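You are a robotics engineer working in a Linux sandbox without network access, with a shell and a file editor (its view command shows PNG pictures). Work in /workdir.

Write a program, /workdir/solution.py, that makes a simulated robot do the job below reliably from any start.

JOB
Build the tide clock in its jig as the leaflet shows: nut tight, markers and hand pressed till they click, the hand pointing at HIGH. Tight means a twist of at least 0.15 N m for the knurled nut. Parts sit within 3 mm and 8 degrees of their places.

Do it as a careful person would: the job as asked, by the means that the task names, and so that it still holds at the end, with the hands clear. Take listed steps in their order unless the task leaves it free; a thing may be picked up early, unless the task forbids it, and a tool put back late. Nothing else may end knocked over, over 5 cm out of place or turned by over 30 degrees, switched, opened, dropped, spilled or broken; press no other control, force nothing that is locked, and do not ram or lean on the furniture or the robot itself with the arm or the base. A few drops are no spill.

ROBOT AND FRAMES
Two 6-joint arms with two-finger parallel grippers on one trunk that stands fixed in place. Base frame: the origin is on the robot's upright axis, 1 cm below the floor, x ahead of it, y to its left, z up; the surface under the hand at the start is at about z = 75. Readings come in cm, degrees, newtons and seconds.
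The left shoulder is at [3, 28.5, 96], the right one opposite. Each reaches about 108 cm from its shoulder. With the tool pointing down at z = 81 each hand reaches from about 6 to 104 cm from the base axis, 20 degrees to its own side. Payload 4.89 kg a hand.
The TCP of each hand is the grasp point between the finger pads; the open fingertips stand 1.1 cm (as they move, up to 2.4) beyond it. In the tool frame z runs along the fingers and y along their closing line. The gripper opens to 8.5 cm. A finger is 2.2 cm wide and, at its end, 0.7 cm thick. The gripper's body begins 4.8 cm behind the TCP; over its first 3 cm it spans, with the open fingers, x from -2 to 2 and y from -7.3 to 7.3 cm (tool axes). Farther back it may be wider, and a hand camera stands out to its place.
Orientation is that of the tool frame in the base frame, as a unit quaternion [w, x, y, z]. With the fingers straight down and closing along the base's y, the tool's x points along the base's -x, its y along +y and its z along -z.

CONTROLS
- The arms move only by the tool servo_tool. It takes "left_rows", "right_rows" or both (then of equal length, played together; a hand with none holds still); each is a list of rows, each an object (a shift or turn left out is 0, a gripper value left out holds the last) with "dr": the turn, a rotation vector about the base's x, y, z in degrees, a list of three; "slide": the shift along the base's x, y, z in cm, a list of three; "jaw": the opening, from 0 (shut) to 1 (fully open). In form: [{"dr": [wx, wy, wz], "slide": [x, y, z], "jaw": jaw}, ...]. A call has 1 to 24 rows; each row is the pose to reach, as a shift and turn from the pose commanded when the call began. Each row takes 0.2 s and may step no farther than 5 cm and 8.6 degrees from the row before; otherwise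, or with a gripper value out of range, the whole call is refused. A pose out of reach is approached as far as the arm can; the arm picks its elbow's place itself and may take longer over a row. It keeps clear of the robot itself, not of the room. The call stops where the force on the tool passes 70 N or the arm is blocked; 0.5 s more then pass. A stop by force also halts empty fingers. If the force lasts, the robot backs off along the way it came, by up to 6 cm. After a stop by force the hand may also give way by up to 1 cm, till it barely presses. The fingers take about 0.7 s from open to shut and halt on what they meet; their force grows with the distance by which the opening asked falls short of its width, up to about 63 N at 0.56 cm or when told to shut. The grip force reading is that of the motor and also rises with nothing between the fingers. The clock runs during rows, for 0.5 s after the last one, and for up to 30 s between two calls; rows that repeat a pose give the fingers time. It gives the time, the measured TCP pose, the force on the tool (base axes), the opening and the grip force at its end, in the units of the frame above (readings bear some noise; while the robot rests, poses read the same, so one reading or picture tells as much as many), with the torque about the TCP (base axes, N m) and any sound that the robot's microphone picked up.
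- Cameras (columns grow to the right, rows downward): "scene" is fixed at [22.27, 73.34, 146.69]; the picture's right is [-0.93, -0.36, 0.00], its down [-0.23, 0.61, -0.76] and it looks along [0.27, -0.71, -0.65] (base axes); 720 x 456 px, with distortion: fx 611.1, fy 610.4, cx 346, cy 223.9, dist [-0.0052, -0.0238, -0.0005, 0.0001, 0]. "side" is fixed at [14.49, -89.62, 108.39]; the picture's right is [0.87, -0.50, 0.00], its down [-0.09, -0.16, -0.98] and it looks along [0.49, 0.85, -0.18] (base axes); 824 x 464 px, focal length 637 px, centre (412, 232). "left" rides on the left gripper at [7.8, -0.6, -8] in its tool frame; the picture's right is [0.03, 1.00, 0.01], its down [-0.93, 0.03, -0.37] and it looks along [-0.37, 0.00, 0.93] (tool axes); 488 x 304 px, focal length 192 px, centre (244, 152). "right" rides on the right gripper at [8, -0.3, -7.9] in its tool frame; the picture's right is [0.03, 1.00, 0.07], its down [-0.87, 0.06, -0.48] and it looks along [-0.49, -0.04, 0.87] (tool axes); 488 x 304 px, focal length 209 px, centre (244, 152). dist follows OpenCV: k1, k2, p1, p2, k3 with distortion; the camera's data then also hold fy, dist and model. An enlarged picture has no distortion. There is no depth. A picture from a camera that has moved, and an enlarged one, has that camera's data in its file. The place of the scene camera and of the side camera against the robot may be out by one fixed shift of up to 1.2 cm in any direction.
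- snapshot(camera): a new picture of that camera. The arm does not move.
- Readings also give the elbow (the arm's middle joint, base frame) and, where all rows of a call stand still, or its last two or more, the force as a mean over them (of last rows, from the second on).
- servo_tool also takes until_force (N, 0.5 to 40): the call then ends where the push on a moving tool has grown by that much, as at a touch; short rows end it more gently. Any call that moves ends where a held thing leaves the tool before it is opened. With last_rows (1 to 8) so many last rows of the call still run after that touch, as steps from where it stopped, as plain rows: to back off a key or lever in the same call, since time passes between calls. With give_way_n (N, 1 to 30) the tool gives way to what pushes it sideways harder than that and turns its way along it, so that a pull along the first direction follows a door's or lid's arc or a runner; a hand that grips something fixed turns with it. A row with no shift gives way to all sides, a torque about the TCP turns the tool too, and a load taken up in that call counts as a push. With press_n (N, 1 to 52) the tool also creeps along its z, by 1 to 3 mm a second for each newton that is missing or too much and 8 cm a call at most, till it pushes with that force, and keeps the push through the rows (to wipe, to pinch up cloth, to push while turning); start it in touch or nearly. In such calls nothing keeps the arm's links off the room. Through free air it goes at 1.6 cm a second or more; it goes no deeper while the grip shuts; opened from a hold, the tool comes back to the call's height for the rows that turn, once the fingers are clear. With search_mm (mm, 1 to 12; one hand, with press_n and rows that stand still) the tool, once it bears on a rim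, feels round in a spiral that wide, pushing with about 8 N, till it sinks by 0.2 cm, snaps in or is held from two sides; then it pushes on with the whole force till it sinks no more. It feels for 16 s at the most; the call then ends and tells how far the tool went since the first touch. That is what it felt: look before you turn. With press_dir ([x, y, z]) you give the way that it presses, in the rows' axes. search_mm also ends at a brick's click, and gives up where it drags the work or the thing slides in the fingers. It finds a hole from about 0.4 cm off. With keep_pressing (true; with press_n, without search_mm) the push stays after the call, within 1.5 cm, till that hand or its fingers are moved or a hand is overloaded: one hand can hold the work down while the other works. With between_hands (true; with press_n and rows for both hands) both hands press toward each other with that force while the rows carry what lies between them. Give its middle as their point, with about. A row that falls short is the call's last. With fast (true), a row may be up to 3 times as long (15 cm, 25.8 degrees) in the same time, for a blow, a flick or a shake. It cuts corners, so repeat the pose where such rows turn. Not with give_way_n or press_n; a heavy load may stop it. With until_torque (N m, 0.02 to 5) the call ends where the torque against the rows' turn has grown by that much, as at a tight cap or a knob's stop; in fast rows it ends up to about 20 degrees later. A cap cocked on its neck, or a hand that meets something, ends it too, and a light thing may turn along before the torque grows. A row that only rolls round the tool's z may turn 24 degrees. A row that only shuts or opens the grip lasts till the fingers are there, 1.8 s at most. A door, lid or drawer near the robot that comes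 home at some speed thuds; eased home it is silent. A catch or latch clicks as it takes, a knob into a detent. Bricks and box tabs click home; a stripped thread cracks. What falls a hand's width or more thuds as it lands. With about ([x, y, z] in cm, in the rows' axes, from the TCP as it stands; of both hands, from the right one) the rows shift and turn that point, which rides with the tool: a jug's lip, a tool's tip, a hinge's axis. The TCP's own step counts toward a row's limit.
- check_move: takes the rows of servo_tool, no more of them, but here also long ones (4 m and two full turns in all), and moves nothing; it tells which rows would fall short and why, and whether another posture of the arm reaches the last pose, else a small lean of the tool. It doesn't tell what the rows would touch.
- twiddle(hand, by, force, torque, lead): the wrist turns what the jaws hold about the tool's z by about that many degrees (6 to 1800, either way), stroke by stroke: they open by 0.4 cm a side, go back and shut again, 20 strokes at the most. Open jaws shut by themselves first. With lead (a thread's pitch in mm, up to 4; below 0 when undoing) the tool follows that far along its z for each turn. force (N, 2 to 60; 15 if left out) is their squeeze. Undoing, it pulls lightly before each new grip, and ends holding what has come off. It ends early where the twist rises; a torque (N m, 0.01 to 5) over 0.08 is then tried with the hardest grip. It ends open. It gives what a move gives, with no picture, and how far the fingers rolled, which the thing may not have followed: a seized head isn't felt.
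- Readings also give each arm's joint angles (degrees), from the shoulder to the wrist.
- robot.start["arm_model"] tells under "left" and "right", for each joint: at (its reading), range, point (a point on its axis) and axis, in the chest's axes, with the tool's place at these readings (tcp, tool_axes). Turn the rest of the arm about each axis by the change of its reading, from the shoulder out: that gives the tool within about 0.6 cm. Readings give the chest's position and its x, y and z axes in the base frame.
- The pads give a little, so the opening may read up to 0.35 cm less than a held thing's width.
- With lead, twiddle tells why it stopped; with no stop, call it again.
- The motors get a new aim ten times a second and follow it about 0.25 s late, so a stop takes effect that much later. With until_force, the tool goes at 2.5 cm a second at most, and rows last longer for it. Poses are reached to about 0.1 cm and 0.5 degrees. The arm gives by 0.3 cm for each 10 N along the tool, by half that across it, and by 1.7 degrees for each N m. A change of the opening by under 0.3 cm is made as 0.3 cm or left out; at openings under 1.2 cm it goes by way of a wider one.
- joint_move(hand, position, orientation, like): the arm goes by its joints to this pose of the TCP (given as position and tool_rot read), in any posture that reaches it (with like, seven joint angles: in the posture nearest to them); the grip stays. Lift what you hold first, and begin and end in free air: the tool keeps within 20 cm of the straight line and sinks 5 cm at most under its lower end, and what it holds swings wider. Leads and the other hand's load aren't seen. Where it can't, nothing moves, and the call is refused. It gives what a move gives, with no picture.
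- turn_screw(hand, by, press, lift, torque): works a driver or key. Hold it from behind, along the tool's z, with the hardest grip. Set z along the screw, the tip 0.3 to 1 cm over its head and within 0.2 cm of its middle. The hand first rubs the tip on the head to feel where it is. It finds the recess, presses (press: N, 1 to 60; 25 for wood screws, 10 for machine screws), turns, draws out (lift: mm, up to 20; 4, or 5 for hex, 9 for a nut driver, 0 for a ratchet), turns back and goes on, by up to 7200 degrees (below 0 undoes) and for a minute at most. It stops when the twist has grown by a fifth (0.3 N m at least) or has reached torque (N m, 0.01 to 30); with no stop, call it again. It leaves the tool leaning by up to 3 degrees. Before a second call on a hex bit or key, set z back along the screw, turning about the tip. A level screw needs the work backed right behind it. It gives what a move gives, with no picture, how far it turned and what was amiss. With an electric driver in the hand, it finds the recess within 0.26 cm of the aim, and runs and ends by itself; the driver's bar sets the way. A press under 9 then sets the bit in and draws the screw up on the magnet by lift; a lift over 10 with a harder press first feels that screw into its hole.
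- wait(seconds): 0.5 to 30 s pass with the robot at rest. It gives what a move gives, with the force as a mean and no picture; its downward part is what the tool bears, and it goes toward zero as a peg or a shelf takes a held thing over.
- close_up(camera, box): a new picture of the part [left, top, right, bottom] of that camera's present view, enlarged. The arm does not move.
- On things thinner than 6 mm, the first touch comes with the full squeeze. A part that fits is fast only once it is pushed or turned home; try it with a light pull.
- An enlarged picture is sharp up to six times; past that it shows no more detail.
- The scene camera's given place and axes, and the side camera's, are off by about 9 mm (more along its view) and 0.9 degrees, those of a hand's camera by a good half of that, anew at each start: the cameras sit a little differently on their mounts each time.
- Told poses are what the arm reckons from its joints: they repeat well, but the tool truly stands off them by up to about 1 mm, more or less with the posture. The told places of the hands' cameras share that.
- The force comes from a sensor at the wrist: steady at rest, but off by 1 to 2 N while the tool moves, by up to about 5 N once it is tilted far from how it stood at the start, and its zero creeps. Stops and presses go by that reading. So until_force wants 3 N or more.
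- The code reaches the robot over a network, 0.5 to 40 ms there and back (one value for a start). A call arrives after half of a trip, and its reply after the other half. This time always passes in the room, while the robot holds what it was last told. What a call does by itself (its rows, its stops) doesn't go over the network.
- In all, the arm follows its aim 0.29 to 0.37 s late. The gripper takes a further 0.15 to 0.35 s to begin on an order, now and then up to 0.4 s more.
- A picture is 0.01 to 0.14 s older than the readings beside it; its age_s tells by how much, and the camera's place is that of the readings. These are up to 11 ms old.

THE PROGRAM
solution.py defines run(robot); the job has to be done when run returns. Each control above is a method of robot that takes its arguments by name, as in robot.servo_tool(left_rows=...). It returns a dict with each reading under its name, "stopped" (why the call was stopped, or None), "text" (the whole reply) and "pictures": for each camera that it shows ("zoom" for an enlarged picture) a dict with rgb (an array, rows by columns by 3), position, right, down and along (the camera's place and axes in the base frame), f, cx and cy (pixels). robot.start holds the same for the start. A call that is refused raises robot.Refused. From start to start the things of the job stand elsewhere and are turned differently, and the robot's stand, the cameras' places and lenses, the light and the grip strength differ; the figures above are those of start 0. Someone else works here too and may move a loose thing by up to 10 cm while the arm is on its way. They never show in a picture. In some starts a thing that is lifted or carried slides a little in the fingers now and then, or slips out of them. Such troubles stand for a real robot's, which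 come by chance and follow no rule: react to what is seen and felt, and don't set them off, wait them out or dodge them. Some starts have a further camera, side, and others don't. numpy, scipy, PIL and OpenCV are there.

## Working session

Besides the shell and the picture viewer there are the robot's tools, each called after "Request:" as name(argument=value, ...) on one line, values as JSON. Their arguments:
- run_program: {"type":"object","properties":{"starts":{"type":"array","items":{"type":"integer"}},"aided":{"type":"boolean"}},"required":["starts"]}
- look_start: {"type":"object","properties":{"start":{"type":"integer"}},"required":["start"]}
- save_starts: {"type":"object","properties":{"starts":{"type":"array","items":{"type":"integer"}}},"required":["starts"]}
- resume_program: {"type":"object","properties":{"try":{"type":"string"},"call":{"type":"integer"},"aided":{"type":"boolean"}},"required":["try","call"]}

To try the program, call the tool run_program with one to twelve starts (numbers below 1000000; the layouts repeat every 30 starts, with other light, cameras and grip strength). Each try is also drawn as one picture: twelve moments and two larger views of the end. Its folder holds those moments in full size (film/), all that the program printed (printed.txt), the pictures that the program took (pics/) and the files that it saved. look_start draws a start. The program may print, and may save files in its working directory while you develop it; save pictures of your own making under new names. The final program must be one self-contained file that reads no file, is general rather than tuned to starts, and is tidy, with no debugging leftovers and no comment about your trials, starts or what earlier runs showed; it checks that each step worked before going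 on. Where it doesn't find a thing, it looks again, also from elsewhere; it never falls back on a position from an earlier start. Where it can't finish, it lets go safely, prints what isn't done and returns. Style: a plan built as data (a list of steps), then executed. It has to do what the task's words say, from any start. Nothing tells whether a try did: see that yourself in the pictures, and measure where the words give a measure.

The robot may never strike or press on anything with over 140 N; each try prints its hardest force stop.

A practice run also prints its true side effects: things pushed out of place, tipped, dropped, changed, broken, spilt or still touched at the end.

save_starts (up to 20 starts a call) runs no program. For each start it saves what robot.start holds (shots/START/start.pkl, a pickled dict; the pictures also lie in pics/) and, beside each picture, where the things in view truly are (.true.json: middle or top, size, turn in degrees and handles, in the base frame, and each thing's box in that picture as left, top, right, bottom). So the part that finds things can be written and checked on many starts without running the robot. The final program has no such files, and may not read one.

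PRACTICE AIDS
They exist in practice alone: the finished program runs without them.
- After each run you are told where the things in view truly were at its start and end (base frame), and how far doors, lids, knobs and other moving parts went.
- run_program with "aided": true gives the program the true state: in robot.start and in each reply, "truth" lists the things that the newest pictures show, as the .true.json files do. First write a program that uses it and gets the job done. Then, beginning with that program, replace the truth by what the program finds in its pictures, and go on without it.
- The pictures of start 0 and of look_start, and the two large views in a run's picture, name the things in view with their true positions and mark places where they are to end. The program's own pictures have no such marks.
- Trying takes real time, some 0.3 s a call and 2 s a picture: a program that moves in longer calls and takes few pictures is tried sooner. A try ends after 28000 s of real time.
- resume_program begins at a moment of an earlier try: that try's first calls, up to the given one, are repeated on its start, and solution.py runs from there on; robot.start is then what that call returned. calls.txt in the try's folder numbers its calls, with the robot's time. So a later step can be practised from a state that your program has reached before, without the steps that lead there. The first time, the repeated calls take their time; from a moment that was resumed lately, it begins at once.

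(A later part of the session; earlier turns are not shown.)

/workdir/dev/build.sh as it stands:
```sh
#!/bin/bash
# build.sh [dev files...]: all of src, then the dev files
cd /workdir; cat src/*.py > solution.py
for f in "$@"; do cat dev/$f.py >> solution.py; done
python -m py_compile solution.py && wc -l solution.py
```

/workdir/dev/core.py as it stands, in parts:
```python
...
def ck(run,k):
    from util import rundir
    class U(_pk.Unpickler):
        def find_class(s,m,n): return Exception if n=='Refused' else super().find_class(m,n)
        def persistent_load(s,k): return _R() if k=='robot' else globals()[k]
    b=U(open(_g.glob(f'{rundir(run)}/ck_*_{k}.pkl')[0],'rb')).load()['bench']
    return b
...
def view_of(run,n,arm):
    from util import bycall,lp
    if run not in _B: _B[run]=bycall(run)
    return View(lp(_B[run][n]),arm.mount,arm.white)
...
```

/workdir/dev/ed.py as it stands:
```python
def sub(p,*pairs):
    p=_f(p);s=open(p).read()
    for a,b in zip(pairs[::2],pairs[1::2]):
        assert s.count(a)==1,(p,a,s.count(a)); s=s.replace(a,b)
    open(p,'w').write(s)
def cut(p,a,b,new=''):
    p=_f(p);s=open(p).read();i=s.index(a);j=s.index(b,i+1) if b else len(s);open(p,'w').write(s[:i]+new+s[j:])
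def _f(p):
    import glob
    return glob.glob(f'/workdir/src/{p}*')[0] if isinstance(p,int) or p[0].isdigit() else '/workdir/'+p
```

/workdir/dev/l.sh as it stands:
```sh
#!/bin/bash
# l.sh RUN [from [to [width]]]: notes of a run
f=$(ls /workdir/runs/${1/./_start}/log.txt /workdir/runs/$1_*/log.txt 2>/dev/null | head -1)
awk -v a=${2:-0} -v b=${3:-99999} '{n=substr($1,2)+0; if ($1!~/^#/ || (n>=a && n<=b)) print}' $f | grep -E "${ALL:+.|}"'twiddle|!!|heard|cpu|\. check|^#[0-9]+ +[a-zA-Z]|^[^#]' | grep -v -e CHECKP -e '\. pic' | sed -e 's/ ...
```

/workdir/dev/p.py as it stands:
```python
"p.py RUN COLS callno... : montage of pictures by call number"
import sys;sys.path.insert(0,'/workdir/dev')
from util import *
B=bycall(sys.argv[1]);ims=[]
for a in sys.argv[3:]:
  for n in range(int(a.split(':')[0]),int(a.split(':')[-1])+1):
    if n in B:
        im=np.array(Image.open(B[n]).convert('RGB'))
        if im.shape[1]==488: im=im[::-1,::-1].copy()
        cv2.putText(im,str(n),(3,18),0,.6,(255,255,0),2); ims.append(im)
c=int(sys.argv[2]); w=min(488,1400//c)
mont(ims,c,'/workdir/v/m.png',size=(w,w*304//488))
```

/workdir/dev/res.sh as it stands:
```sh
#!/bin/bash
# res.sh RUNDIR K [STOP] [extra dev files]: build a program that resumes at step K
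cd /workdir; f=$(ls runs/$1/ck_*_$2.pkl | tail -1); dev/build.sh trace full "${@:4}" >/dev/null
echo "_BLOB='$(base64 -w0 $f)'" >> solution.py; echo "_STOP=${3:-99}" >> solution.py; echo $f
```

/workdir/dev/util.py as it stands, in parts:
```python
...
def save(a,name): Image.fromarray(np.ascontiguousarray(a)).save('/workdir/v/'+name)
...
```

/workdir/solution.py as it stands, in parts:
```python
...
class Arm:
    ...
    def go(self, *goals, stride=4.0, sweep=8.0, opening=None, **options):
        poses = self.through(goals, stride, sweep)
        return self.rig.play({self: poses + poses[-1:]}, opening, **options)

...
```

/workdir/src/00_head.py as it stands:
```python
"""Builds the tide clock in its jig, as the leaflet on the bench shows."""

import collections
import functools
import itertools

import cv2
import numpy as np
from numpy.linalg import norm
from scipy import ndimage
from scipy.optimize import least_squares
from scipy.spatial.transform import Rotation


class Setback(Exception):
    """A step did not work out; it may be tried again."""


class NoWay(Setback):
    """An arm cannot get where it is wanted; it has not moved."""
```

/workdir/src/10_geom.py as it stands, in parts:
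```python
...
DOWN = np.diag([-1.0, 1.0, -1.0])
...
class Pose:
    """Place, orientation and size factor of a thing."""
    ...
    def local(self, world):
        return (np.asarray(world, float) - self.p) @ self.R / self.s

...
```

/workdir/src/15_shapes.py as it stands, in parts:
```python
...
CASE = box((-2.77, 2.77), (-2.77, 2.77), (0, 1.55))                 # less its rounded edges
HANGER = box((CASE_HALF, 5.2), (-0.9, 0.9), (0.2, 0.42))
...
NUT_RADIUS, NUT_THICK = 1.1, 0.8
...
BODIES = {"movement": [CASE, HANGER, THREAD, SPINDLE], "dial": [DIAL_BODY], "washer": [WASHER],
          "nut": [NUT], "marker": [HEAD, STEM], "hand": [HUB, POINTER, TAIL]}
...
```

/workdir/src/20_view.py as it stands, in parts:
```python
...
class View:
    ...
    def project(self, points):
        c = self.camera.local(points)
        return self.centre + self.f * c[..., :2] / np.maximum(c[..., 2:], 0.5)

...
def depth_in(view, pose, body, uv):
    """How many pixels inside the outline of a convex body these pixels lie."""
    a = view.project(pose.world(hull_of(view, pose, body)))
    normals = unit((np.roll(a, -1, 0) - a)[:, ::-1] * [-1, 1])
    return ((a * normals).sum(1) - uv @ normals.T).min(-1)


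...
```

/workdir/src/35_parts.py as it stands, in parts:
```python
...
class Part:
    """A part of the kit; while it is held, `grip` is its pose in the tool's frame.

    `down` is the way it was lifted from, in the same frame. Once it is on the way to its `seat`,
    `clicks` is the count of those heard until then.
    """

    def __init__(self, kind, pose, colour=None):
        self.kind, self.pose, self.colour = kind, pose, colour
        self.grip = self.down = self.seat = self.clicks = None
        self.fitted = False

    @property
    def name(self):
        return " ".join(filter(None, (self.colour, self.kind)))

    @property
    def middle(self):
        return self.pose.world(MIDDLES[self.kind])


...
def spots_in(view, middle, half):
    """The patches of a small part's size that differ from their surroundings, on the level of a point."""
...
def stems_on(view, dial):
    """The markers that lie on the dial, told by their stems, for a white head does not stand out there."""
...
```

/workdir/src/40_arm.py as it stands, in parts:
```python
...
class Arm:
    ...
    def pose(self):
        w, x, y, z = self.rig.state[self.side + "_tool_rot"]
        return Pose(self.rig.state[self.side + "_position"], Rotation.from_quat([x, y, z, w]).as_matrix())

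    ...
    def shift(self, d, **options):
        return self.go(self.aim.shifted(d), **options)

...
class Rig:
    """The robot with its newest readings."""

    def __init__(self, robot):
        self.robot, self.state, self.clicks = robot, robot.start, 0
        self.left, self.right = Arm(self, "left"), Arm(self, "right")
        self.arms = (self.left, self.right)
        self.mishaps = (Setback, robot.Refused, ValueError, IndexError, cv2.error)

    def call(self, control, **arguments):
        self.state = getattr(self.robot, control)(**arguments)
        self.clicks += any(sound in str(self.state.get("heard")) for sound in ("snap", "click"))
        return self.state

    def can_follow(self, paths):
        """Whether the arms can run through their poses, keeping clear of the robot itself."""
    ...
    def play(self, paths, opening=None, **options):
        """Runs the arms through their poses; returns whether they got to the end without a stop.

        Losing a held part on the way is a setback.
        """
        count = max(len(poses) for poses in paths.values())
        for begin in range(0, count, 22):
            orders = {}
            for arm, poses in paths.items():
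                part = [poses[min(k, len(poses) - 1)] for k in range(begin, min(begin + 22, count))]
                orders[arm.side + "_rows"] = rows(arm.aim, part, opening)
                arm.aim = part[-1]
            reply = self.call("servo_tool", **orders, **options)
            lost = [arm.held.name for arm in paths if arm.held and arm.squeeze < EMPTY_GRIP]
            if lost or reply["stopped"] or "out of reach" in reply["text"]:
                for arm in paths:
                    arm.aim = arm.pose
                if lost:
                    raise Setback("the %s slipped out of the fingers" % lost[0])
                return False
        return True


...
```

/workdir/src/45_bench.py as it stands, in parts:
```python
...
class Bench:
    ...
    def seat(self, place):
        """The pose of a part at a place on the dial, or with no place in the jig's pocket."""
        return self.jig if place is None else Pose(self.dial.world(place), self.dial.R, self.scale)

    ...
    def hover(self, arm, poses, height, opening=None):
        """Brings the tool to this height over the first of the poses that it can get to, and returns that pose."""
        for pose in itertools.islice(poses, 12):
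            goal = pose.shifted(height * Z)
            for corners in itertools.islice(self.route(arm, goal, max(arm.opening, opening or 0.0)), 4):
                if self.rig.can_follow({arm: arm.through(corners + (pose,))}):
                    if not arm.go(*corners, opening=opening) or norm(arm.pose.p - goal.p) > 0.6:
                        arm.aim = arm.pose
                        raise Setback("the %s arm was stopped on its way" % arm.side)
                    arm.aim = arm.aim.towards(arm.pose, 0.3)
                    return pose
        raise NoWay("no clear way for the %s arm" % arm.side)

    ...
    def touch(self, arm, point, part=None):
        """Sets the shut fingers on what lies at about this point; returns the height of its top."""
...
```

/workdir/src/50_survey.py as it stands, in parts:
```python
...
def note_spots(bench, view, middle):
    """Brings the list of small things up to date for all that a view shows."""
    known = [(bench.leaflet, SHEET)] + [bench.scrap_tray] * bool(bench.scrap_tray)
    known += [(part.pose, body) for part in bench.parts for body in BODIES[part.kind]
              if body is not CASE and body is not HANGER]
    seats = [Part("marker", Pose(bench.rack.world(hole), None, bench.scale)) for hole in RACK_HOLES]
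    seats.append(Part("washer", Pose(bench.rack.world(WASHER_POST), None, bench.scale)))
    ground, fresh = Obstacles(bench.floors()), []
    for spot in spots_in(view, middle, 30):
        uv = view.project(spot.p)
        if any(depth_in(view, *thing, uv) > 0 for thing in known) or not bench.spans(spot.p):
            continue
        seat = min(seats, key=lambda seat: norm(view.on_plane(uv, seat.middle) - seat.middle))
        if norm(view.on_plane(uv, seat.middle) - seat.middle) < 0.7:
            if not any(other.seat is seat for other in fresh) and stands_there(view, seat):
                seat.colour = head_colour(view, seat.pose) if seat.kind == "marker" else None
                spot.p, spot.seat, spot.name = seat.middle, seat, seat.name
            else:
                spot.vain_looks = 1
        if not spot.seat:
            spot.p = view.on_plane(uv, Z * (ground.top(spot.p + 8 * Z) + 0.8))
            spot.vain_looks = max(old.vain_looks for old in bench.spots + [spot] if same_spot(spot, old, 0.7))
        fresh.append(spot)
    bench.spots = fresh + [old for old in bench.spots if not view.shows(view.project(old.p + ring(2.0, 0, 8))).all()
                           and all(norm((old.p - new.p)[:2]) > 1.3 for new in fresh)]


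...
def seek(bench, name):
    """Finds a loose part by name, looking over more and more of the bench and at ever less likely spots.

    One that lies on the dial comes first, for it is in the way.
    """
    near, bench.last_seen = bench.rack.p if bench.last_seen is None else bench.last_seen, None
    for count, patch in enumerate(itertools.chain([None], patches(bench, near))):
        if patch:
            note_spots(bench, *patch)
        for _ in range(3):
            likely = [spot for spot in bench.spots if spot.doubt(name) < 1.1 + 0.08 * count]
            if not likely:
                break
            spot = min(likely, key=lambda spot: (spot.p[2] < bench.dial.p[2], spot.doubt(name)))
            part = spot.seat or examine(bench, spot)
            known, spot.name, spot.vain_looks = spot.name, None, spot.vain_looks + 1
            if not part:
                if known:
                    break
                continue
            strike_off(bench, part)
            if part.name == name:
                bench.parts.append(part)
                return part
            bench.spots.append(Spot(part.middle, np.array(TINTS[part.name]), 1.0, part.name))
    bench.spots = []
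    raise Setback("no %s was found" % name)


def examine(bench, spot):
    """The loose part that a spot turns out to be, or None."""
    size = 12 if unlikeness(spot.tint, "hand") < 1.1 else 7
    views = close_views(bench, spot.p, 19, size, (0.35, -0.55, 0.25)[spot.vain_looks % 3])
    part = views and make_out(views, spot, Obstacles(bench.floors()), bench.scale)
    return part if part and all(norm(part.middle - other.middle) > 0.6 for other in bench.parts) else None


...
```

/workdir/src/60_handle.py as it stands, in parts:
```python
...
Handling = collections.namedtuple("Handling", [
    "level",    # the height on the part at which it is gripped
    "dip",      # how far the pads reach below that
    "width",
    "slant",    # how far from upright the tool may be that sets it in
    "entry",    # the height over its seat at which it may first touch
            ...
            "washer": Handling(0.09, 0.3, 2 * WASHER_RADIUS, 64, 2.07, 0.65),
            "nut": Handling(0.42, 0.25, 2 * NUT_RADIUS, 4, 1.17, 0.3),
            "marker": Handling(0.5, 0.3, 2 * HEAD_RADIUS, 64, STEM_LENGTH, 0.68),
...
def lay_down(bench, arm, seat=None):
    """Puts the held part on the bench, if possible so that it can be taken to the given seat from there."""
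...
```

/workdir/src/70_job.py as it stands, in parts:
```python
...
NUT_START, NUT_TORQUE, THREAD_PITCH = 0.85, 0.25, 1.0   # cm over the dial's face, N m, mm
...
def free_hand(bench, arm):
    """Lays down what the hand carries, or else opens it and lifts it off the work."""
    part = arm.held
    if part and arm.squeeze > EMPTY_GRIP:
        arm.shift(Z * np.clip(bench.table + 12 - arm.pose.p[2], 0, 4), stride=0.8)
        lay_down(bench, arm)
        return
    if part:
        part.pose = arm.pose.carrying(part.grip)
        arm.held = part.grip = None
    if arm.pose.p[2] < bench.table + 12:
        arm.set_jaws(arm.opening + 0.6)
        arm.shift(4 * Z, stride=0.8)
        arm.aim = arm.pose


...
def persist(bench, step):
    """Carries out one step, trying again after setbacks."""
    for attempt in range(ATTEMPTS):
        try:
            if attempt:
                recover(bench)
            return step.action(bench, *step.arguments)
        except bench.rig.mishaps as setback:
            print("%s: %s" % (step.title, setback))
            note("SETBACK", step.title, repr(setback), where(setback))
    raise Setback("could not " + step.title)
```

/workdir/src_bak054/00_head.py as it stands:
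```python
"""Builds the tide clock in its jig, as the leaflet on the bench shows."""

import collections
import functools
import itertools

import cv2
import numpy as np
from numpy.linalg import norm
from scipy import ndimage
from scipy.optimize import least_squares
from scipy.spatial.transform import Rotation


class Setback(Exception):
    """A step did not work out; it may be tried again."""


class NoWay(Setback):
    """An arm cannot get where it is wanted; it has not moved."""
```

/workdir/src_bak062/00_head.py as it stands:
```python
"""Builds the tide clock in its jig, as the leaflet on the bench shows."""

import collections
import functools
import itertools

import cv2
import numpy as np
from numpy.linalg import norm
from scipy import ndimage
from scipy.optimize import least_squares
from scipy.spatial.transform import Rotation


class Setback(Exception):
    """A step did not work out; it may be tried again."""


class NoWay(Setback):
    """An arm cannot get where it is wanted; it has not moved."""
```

```bash
cd /workdir/dev && cat > e44.py <<'EOF'
from ed import sub
sub(60,'"nut": Handling(0.42, 0.25, 2 * NUT_RADIUS, 4, 1.17, 0.3)','"nut": Handling(0.42, 0.25, 2 * NUT_RADIUS, 4, 1.17, 0.9)')
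sub(40,'''    @property
    def camera(self):''','''    @property
    def laden(self):
        return bool(self.held) and self.squeeze > EMPTY_GRIP

    @property
    def camera(self):''',
'if arm.held and arm.squeeze < EMPTY_GRIP]','if arm.held and not arm.laden]',
'''    """The robot with its newest readings."""''','''    """The robot with its newest readings; after a bump, `caution` makes it travel slowly and stop at a touch."""''',
'self.robot, self.state, self.clicks = robot, robot.start, 0','self.robot, self.state, self.clicks, self.caution = robot, robot.start, 0, {}',
'''        return self.state

''','''        if "passed its limit" in str(self.state["stopped"]):
            self.caution = {"until_force": 10}
        return self.state

''')
sub(45,'if not arm.go(*corners, opening=opening) or norm','if not arm.go(*corners, opening=opening, **self.rig.caution) or norm')
sub(70,'''    """Lays down what the hand carries, or else opens it and lifts it off the work."""
    part = arm.held
    if part and arm.squeeze > EMPTY_GRIP:
        arm.shift(Z * np.clip(bench.table + 12 - arm.pose.p[2], 0, 4), stride=0.8)
        lay_down(bench, arm)
        return
''','''    """Lays what the hand carries at a clear place, or failing that straight down; opens the hand and lifts it."""
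    part = arm.held
    if arm.laden:
        with contextlib.suppress(Setback):
            arm.shift(Z * np.clip(bench.table + 12 - arm.pose.p[2], 0, 4), stride=0.8)
            lay_down(bench, arm)
            return
    if arm.laden:
        arm.shift(Z * (bench.table - arm.pose.p[2]), stride=0.25, until_force=4)
''',
'''    """Carries out one step, trying again after setbacks."""
''','''    """Carries out one step, trying again after setbacks."""
    bench.rig.caution = {}
''')
sub('00','import collections\n','import collections\nimport contextlib\n')
sub(50,'for spot in spots_in(view, middle, 30):','for spot in spots_in(view, middle, 30) + stems_on(view, bench.dial):',
'''            known, spot.name, spot.vain_looks = spot.name, None, spot.vain_looks + 1
            if not part:
''','''            known, spot.name, spot.vain_looks = spot.name, None, spot.vain_looks + 1
            part = part or known and examine(bench, spot)
            if not part:
''')
EOF
python e44.py; cat ../src/00_head.py; cat > t2.py <<'EOF'
from core import *
from util import bycall
import glob,re,sys
def note(*a): pass
for run in ['060_start128','060_start98','060_start68','060_start78','060_start81','060_start230','060_start95','062_start85']:
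    cks=sorted((int(re.findall(r'ck_(\d+)_(\d+)',f)[0][0]),int(re.findall(r'ck_(\d+)_(\d+)',f)[0][1])) for f in glob.glob(f'../runs/{run}/ck_*'))
    cams={int(l.split()[0][1:]):l.split()[-1] for l in open(f'../runs/{run}/log.txt') if '. pic' in l}
    tot=0;fp=[]
    for (n0,k),(n1,k1) in zip(cks[2:],cks[3:]):
        b=ck(run,k1)
        for n in range(n0+1,n1+1):
            if n in cams:
                v=view_of(run,n,getattr(b,cams[n]))
                if v.camera.p[2]<b.table+30: continue
                tot+=1
                for s in stems_on(v,b.dial):
                    uv=v.project(s.p)
                    if not any(depth_in(v,p.pose,body,uv)>0 for p in b.parts for body in BODIES[p.kind] if body is not CASE and body is not HANGER): fp.append((n,b.dial.local(s.p)[:2].round(1).tolist()))
    print(run,tot,fp)
EOF
python t2.py
```

```text
"""Builds the tide clock in its jig, as the leaflet on the bench shows."""

import collections
import contextlib
import functools
import itertools

import cv2
import numpy as np
from numpy.linalg import norm
from scipy import ndimage
from scipy.optimize import least_squares
from scipy.spatial.transform import Rotation


class Setback(Exception):
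    """A step did not work out; it may be tried again."""


class NoWay(Setback):
    """An arm cannot get where it is wanted; it has not moved."""


060_start128 6 [(135, [-6.7, 0.0])]
060_start98 6 [(134, [-6.6, 0.0])]
060_start68 7 [(134, [-6.6, -0.0])]
060_start78 6 []
060_start81 6 []
060_start230 6 []
060_start95 7 []
062_start85 18 [(267, [-5.0, -2.0]), (267, [3.9, 2.1]), (414, [-1.0, -6.7]), (488, [-1.3, -6.6]), (491, [-1.7, -6.4]), (497, [-1.5, -6.6]), (509, [-1.3, -6.8]), (523, [-1.2, -6.6]), (532, [-1.5, -6.4])]
```

```bash
cd /workdir && python dev/p.py 062_start85 3 267 414 488 532 && cp v/m.png v/a.png && python dev/p.py 060_start128 3 135 && cp v/m.png v/b.png; python - <<'EOF'
from PIL import Image
a=Image.open('/workdir/v/a.png');b=Image.open('/workdir/v/b.png')
a.paste(b.crop((0,0,466,290)),(466,290));a.save('/workdir/v/m.png')
EOF
dev/l.sh 062.85 400 620 130 | grep -v "stands marker" | grep -E "STEP|SETB|take|DROP"
```

```text
#400 SETBACK press the white marker in at 3 o'clock Setback('the white marker slipped out of the fingers') fit_marker set_in bring
#423 take white marker <[45.8 2.09 74.71] axis-82 tilt90.0> right <[46.03 0.41 76.5 ] axis98 tilt150.0> 9.486 2.735 True 0.000
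#460 STEP press the brown marker in at 6 o'clock
#463 take brown marker <[ 39.67 -16.32 75.26] yaw0.0 tilt0.0> right <[ 39.67 -16.32 77.86] yaw-135.0 tilt180.0> 10.352 2.735 True 
#485 STEP press the white marker in at 9 o'clock
#541 take white marker <[42.94 7.4 78.56] axis163 tilt90.0> right <[41.32 7.9 80.36] axis-17 tilt150.0> -3.214 2.735 True 0.000
#559 take white marker <[ 54.63 -20.28 74.67] axis150 tilt90.0> right <[ 52.8 -19.24 76.17] axis-30 tilt128.0> 7.284 2.735 True 0.
#581 STEP press the aqua marker in at 1 o'clock
#584 take aqua marker <[ 35.22 -16.13 75.26] yaw0.0 tilt0.0> right <[ 35.22 -16.13 77.86] yaw-165.0 tilt180.0> 10.562 2.735 True 0
#607 STEP press the aqua marker in at 2 o'clock
#610 take aqua marker <[35.59 -7.62 75.26] yaw0.0 tilt0.0> right <[35.59 -7.62 77.86] yaw-150.0 tilt180.0> 10.763 2.735 True 0.000
```

View /workdir/v/m.png

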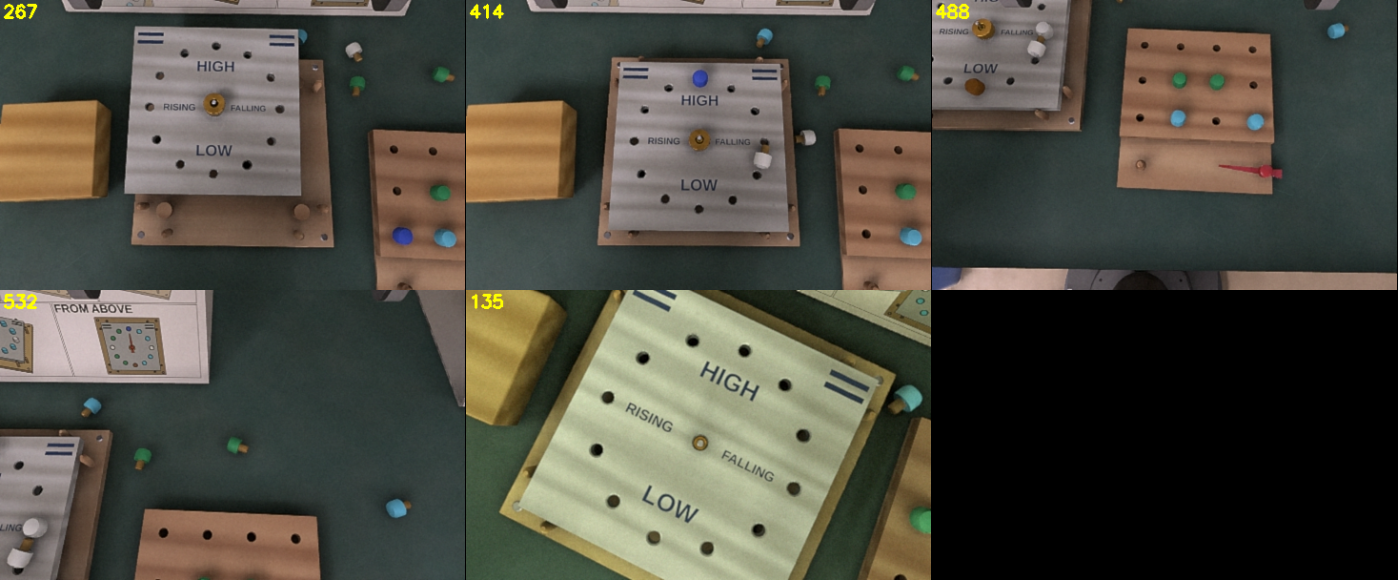

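```bash
cd /workdir/dev && cat > e45.py <<'EOF'
from ed import sub
sub(40,'''after a bump, `caution` makes it travel slowly and stop at a touch."""''','''while `wary`, it travels slowly and stops at a touch."""''',
'self.clicks, self.caution = robot, robot.start, 0, {}','self.clicks, self.wary = robot, robot.start, 0, False',
'''        if "passed its limit" in str(self.state["stopped"]):
            self.caution = {"until_force": 10}
''','''        self.wary |= "passed its limit" in str(self.state["stopped"])
''')
sub(45,'if not arm.go(*corners, opening=opening, **self.rig.caution) or norm','if not arm.go(*corners, opening=opening, **guard) or norm',
'''        for pose in itertools.islice(poses, 12):
''','''        guard = {"until_force": 10} if self.rig.wary else {}
        for pose in itertools.islice(poses, 12):
''')
sub(70,'''    if arm.laden:
        with contextlib''','''    if arm.laden:
        bench.rig.wary = True
        with contextlib''','bench.rig.caution = {}','bench.rig.wary = False')
EOF
python e44.py
cat > /workdir/dev/r109.py <<'EOF'

_fn=fit_nut;_ONCE=[]
def fit_nut(b):
    if not _ONCE:
        _ONCE.append(1);a=b.left;b.arm=a
        for x in b.rig.arms: x.aim=x.pose
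        p=Part('nut',b.seat(Z*NUT_START));p.grip=Pose([0,0,2.58],DOWN,b.scale);p.down=Z;p.seat=p.pose;p.clicks=b.rig.clicks
        a.held=p;b.parts.append(p)
        raise Setback('staged')
    raise KeyboardInterrupt if False else ZeroDivisionError
EOF
./res.sh 062_start109 4 5 r109
```

```text
runs/062_start109/ck_197_4.pklTraceback (most recent call last):
  File "/workdir/dev/e44.py", line 2, in <module>
    sub(60,'"nut": Handling(0.42, 0.25, 2 * NUT_RADIUS, 4, 1.17, 0.3)','"nut": Handling(0.42, 0.25, 2 * NUT_RADIUS, 4, 1.17, 0.9)')
    ~~~^^^^^^^^^^^^^^^^^^^^^^^^^^^^^^^^^^^^^^^^^^^^^^^^^^^^^^^^^^^^^^^^^^^^^^^^^^^^^^^^^^^^^^^^^^^^^^^^^^^^^^^^^^^^^^^^^^^^^^^^^^^^
  File "/workdir/dev/ed.py", line 4, in sub
    assert s.count(a)==1,(p,a,s.count(a)); s=s.replace(a,b)
           ^^^^^^^^^^^^^
AssertionError: ('/workdir/src/60_handle.py', '"nut": Handling(0.42, 0.25, 2 * NUT_RADIUS, 4, 1.17, 0.3)', 0)
```

Request:
resume_program(try="062_start109", call=499)

```text
start 109: the program ran to its end; ended at 691 s after 11 calls; force stops 1, the hardest at 133 N; side effects: none; picture: runs/063_start109/film.png
truly, at the start (base frame, cm): clock movement middle [33.9, 22.7, 76.8], turned 72.0 degrees; tide dial middle [52.0, 22.8, 79.4], turned -176.0 degrees; dial washer middle [28.0, -18.0, 75.9], turned 1.0 degrees; sea glass marker middle [42.7, -17.1, 76.2], turned -5.0 degrees; sea glass marker middle [33.7, -26.2, 76.2], turned 172.0 degrees; sea glass marker middle [46.0, -38.2, 75.2], turned -80.0 degrees; sea glass marker middle [59.7, -36.8, 75.2], turned -4.0 degrees; sea glass marker middle [49.9, -15.4, 75.2], turned -94.0 degrees; sea glass marker middle [33.4, -17.3, 76.2], turned 146.0 degrees; sea glass marker middle [38.1, -17.2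, 76.2], turned 12.0 degrees; sea glass marker middle [38.2, -21.6, 76.2], turned -28.0 degrees; sea glass marker middle [38.3, -26.0, 76.2], turned -175.0 degrees; sea glass marker middle [57.1, -11.8, 75.2], turned 59.0 degrees; sea glass marker middle [33.6, -21.7, 76.2], turned 35.0 degrees; sea glass marker middle [49.7, -27.9, 75.2], turned 6.0 degrees; knurled nut middle [29.4, -27.6, 75.2], turned -38.0 degrees
truly, at the end (base frame, cm): clock movement middle [38.9, 18.3, 77.9], turned -114.0 degrees; tide dial middle [37.8, 18.8, 77.9], turned -117.0 degrees; dial washer middle [37.6, 18.9, 78.6], turned -13.0 degrees; sea glass marker middle [42.7, -17.1, 76.2], turned -5.0 degrees; sea glass marker middle [33.7, -26.2, 76.2], turned 172.0 degrees; sea glass marker middle [46.0, -38.2, 75.2], turned -80.0 degrees; sea glass marker middle [59.7, -36.8, 75.2], turned -4.0 degrees; sea glass marker middle [49.9, -15.4, 75.2], turned -94.0 degrees; sea glass marker middle [33.4, -17.3, 76.2], turned 146.0 degrees; sea glass marker middle [38.1, -17.2, 76.2], turned 12.0 degrees; sea glass marker middle [38.2, -21.6, 76.2], turned -28.0 degrees; sea glass marker middle [38.3, -26.0, 76.2], turned -175.0 degrees; sea glass marker middle [57.1, -11.8, 75.2], turned 59.0 degrees; sea glass marker middle [33.6, -21.7, 76.2], turned 35.0 degrees; sea glass marker middle [49.7, -27.9, 75.2], turned 6.0 degrees; knurled nut middle [37.4, 19.0, 79.1], turned 90.0 degrees
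screw the nut tight: staged
line 2684, in fit_nut
    raise KeyboardInterrupt if False else ZeroDivisionError
ZeroDivisionError
```

```bash
cd /workdir/dev && python e45.py && echo "Rig.wary=False" >> trace.py && ./res.sh 062_start109 4 5 r109 && grep -n "wary" ../solution.py
```

```text
runs/062_start109/ck_197_4.pkl
1139:    """The robot with its newest readings; while `wary`, it travels slowly and stops at a touch."""
1142:        self.robot, self.state, self.clicks, self.wary = robot, robot.start, 0, False
1150:        self.wary |= "passed its limit" in str(self.state["stopped"])
1326:        guard = {"until_force": 10} if self.rig.wary else {}
2531:        bench.rig.wary = True
2575:    bench.rig.wary = False
2660:Rig.wary=False
```

Request:
resume_program(try="062_start109", call=499)

```text
start 109: the program ran to its end; ended at 700 s after 11 calls; force stops 0; side effects: none; picture: runs/064_start109/film.png
truly, at the start (base frame, cm): clock movement middle [33.9, 22.7, 76.8], turned 72.0 degrees; tide dial middle [52.0, 22.8, 79.4], turned -176.0 degrees; dial washer middle [28.0, -18.0, 75.9], turned 1.0 degrees; sea glass marker middle [42.7, -17.1, 76.2], turned -5.0 degrees; sea glass marker middle [33.7, -26.2, 76.2], turned 172.0 degrees; sea glass marker middle [46.0, -38.2, 75.2], turned -80.0 degrees; sea glass marker middle [59.7, -36.8, 75.2], turned -4.0 degrees; sea glass marker middle [49.9, -15.4, 75.2], turned -94.0 degrees; sea glass marker middle [33.4, -17.3, 76.2], turned 146.0 degrees; sea glass marker middle [38.1, -17.2, 76.2], turned 12.0 degrees; sea glass marker middle [38.2, -21.6, 76.2], turned -28.0 degrees; sea glass marker middle [38.3, -26.0, 76.2], turned -175.0 degrees; sea glass marker middle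 [57.1, -11.8, 75.2], turned 59.0 degrees; sea glass marker middle [33.6, -21.7, 76.2], turned 35.0 degrees; sea glass marker middle [49.7, -27.9, 75.2], turned 6.0 degrees; knurled nut middle [29.4, -27.6, 75.2], turned -38.0 degrees
truly, at the end (base frame, cm): clock movement middle [38.9, 18.3, 77.9], turned -114.0 degrees; tide dial middle [37.8, 18.8, 77.9], turned -117.0 degrees; dial washer middle [37.6, 18.9, 78.6], turned -13.0 degrees; sea glass marker middle [42.7, -17.1, 76.2], turned -5.0 degrees; sea glass marker middle [33.7, -26.2, 76.2], turned 172.0 degrees; sea glass marker middle [46.0, -38.2, 75.2], turned -80.0 degrees; sea glass marker middle [59.7, -36.8, 75.2], turned -4.0 degrees; sea glass marker middle [49.9, -15.4, 75.2], turned -94.0 degrees; sea glass marker middle [33.4, -17.3, 76.2], turned 146.0 degrees; sea glass marker middle [38.1, -17.2, 76.2], turned 12.0 degrees; sea glass marker middle [38.2, -21.6, 76.2], turned -28.0 degrees; sea glass marker middle [38.3, -26.0, 76.2], turned -175.0 degrees; sea glass marker middle [57.1, -11.8, 75.2], turned 59.0 degrees; sea glass marker middle [33.6, -21.7, 76.2], turned 35.0 degrees; sea glass marker middle [49.7, -27.9, 75.2], turned 6.0 degrees; knurled nut middle [37.4, 19.0, 79.1], turned 89.0 degrees
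screw the nut tight: staged
line 2686, in fit_nut
    raise KeyboardInterrupt if False else ZeroDivisionError
ZeroDivisionError
```

```bash
cd /workdir/dev && cat > r93.py <<'EOF'

_fw=fit_washer;_ONCE=[]
def fit_washer(b):
    if not _ONCE:
        _ONCE.append(1)
        for x in b.rig.arms: x.aim=x.pose
        b.spots=[s for s in b.spots if s.name!='washer']
        p=Part('washer',b.seat(Z*3.0));p.seat=b.seat(np.zeros(3));p.clicks=b.rig.clicks
        b.parts.append(p)
        raise Setback('staged')
    return _fw(b)
EOF
./res.sh 062_start93 3 5 r93
```

```text
runs/062_start93/ck_163_3.pkl
```

Request:
resume_program(try="062_start93", call=186)

```text
start 93: the program ran to its end; ended at 478 s after 92 calls; force stops 0; side effects: none; picture: runs/065_start93/film.png
truly, at the start (base frame, cm): clock movement middle [44.6, 18.4, 75.7], turned -132.0 degrees; tide dial middle [57.8, 30.4, 78.0], turned -91.0 degrees; dial washer middle [56.3, -13.9, 74.7], turned -165.0 degrees; sea glass marker middle [72.0, -16.7, 75.0], turned -28.0 degrees; sea glass marker middle [62.4, -17.5, 75.0], turned -153.0 degrees; sea glass marker middle [78.1, -27.5, 74.0], turned -15.0 degrees; sea glass marker middle [51.4, -22.6, 74.0], turned -91.0 degrees; sea glass marker middle [67.2, -17.1, 75.0], turned 144.0 degrees; sea glass marker middle [76.7, -9.8, 74.0], turned -144.0 degrees; sea glass marker middle [67.6, -21.7, 75.0], turned 63.0 degrees; sea glass marker middle [81.4, -23.2, 74.0], turned -74.0 degrees; sea glass marker middle [66.8, -12.5, 75.0], turned 110.0 degrees; sea glass marker middle [62.8, -22.1, 75.0], turned 100.0 degrees; sea glass marker middle [62.0, -13.0, 75.0], turned 37.0 degrees; sea glass marker middle [71.0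, -32.9, 74.0], turned 9.0 degrees; knurled nut middle [44.2, -15.1, 73.6], turned 157.0 degrees
truly, at the end (base frame, cm): clock movement middle [64.3, 3.6, 77.0], turned -84.0 degrees; tide dial middle [63.1, 3.4, 76.7], turned -84.0 degrees; dial washer middle [63.0, 3.5, 77.4], turned -173.0 degrees; sea glass marker middle [72.0, -16.7, 75.0], turned -28.0 degrees; sea glass marker middle [62.4, -17.5, 75.0], turned -153.0 degrees; sea glass marker middle [78.1, -27.5, 74.0], turned -15.0 degrees; sea glass marker middle [51.4, -22.6, 74.0], turned -91.0 degrees; sea glass marker middle [67.2, -17.1, 75.0], turned 144.0 degrees; sea glass marker middle [76.7, -9.8, 74.0], turned -144.0 degrees; sea glass marker middle [67.6, -21.7, 75.0], turned 63.0 degrees; sea glass marker middle [81.4, -23.2, 74.0], turned -74.0 degrees; sea glass marker middle [66.8, -12.5, 75.0], turned 110.0 degrees; sea glass marker middle [62.8, -22.1, 75.0], turned 100.0 degrees; sea glass marker middle [62.0, -13.0, 75.0], turned 37.0 degrees; sea glass marker middle [71.0, -32.9, 74.0], turned 9.0 degrees; knurled nut middle [63.0, 3.4, 78.0], turned 152.0 degrees
put the washer on: staged
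put the washer on: the washer was not gripped
```

```bash
cd /workdir && dev/l.sh 065.93 | grep -v "stands marker" | head -50
```

```text
#163 STEP put the washer on
#163 SETBACK put the washer on Setback('staged') fit_washer
#166 stands washer [ 0.01 -0.08 0. ] 0.435
#172 made out washer <[62.94 3.31 77.96] axis-27 tilt16.2> 0.602 [0. 0.05]
#172 made out washer <[62.95 3.26 78.09] axis-22 tilt16.5> 0.614 [0. 0.05]
#178 made out washer <[62.95 3.36 77.9 ] axis-70 tilt19.6> 0.608 [0. 0.05]
#181 take washer <[62.95 3.36 77.9 ] axis-70 tilt19.6> right <[63.02 3.12 80.23] axis106 tilt165.0> 15.517 3.221 True 0.000
#182 stands washer [-0.04 0.02 0. ] 0.578
#184 gripped 1.670 2.121
#184 SETBACK put the washer on Setback('the washer was not gripped') fit_washer fit_washer set_in bring fetch take
#192 made out washer <[62.9 3.3 78.18] axis-160 tilt36.2> 0.935 [0. 0.05]
#195 take washer <[62.9 3.3 78.18] axis-160 tilt36.2> right <[62.11 3.01 80.07] axis20 tilt165.0> 7.876 3.221 True 0.065
#197 gripped 2.200 2.121
#200 bring washer <[63.4 3.58 79.36] axis-154 tilt158.6>
#201 regauge washer [-0.03 0.04 -0.03] 1.011 0.935
#201 seat [0.05 0.05 0.01] 0.855
#208 felt [0. 0. 0.] [0. 0. 0.] 0.616 0.573 [-0.3 0. 0.9]
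#214 stands washer [0.07 0.02 0. ] 0.841
#214 STEP screw the nut tight
#220 made out nut <[ 44.19 -15.09 73.35] yaw0.0 tilt0.0> 0.807 [ 0.21 -1.09]
#223 take nut <[ 44.19 -15.09 73.35] yaw0.0 tilt0.0> right <[ 44.19 -15.09 75.94] yaw-165.0 tilt180.0> 0.913 3.410 True 0.000
#224 stands nut [ 0. -0.01 0. ] 0.968
#226 gripped 2.290 2.310
#229 bring nut <[63.01 3.39 80.74] yaw-159.1 tilt179.7>
#230 regauge nut [-0. 0.02 -0. ] 0.977 0.820
#230 seat [0.03 0. 0.01] 0.883
#237 felt [0. 0. 0.] [-0.03 -0.02 0. ] 0.069 -0.250 [-0.9 1.1 6.2]
#239 . t392.0 twiddle R[63.04 3.31 80.66] F[0.1 0.5 0.4] T[-0.08 0.01 0.02] w3.41 g0.1 {'fingers rolled': 1040.0, 'strokes': 7}
#242 . t459.1 twiddle R[63.03 3.43 80.43] F[0.8 0.1 0.4] T[-0.03 0.11 0.02] w3.41 g0.0 {'stopped': 'the twist at the wrist rose to the torque asked for', 'fingers rolled'
#246 nut top 0.137
#253 dial measured right <[63.05 3.42 77.3 ] yaw6.4 tilt0.2> 0.957
```

```bash
cd /workdir/dev && ./res.sh 062_start76 8 9
```

```text
runs/062_start76/ck_525_8.pkl
```

Request:
resume_program(try="062_start76", call=525)

```text
start 76: the program ran to its end; ended at 875 s after 38 calls; force stops 0; side effects: none; picture: runs/066_start76/film.png
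truly, at the start (base frame, cm): clock movement middle [43.6, 8.3, 76.6], turned 168.0 degrees; tide dial middle [60.5, 28.6, 79.3], turned -62.0 degrees; dial washer middle [57.6, -5.9, 75.7], turned -178.0 degrees; sea glass marker middle [62.7, -6.5, 76.0], turned -129.0 degrees; sea glass marker middle [61.2, -14.8, 76.0], turned 170.0 degrees; sea glass marker middle [64.8, -19.7, 76.0], turned -161.0 degrees; sea glass marker middle [74.9, -28.9, 75.1], turned -44.0 degrees; sea glass marker middle [65.5, -15.5, 76.0], turned 16.0 degrees; sea glass marker middle [67.0, -7.2, 76.0], turned -119.0 degrees; sea glass marker middle [69.8, -16.3, 76.0], turned 95.0 degrees; sea glass marker middle [66.2, -11.4, 76.0], turned -59.0 degrees; sea glass marker middle [64.5, -1.5, 75.1], turned 56.0 degrees; sea glass marker middle [70.6, -12.2, 76.0], turned -12.0 degrees; sea glass marker middle [61.9, -10.6, 76.0], turned 72.0 degrees; sea glass marker middle [82.6, -23.4, 75.1], turned 8.0 degrees; knurled nut middle [42.5, -4.6, 74.7], turned -27.0 degrees
truly, at the end (base frame, cm): clock movement middle [63.1, 11.0, 77.8], turned -84.0 degrees; tide dial middle [61.9, 10.8, 77.6], turned -84.0 degrees; dial washer middle [61.9, 10.9, 78.2], turned -166.0 degrees; sea glass marker middle [68.5, 11.5, 78.3], turned -122.0 degrees; sea glass marker middle [61.2, -14.8, 76.0], turned 170.0 degrees; sea glass marker middle [64.8, -19.7, 76.0], turned -161.0 degrees; sea glass marker middle [62.6, 4.2, 78.3], turned 160.0 degrees; sea glass marker middle [65.5, -15.5, 76.0], turned 16.0 degrees; sea glass marker middle [67.0, -7.2, 76.0], turned -119.0 degrees; sea glass marker middle [55.3, 10.1, 78.3], turned 117.0 degrees; sea glass marker middle [66.2, -11.4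, 76.0], turned -59.0 degrees; sea glass marker middle [73.3, -0.8, 75.1], turned 76.0 degrees; sea glass marker middle [61.2, 17.4, 78.3], turned 55.0 degrees; sea glass marker middle [61.9, -10.6, 76.0], turned 72.0 degrees; sea glass marker middle [82.6, -23.4, 75.1], turned 8.0 degrees; knurled nut middle [61.9, 10.8, 78.8], turned -162.0 degrees
```

```bash
cd /workdir && dev/l.sh 066.76 | grep -v "stands marker" | head -50; cd dev && python final.py; wc -l ../solution.py; grep -n "note(\|where(" ../solution.py | head
```

```text
#525 STEP press the white marker in at 9 o'clock
#534 made out marker <[64.92 4.4 78.96] axis-8 tilt90.0> 0.913 [ 0.18 -0.17]
#537 take white marker <[64.92 4.4 78.96] axis-8 tilt90.0> right <[66.6 4.18 80.76] axis172 tilt150.0> 12.041 2.729 True 0.000
#538 stands white marker [0.03 0.01 0. ] 0.747
#540 gripped 1.560 1.629
#543 bring white marker <[59.35 17.06 79.8 ] axis9 tilt120.0>
#544 regauge white marker [-0. -0.02 0. ] 0.967 1.000
#544 seat [-0.02 -0. -0. ] 0.365
#548 felt [0. 0. 0.] [0. 0. 0.] 0.476 0.425 [-0.2 -0.7 1.4]
#554 proud 0.058
#556 . t863.5 R[61.15 17.39 81.78] F[-2.6 -2.3 11. ] T[-0.04 -0.07 0.02] w0.0 g72.4 {'heard': 'snap'}
#557 pressed -0.082
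undefined set()
unused method hues
 unused method darkness
set() 2576 lines
2576 ../solution.py
825:    nearby = np.argwhere(np.ones((13, 13))) - 6
829:    for peak in np.argwhere(peaks & inner):
863:    leeway = np.where(off.real > 0, 0.4, 0.8) if abs(usual) > 0.2 else 1.0
```

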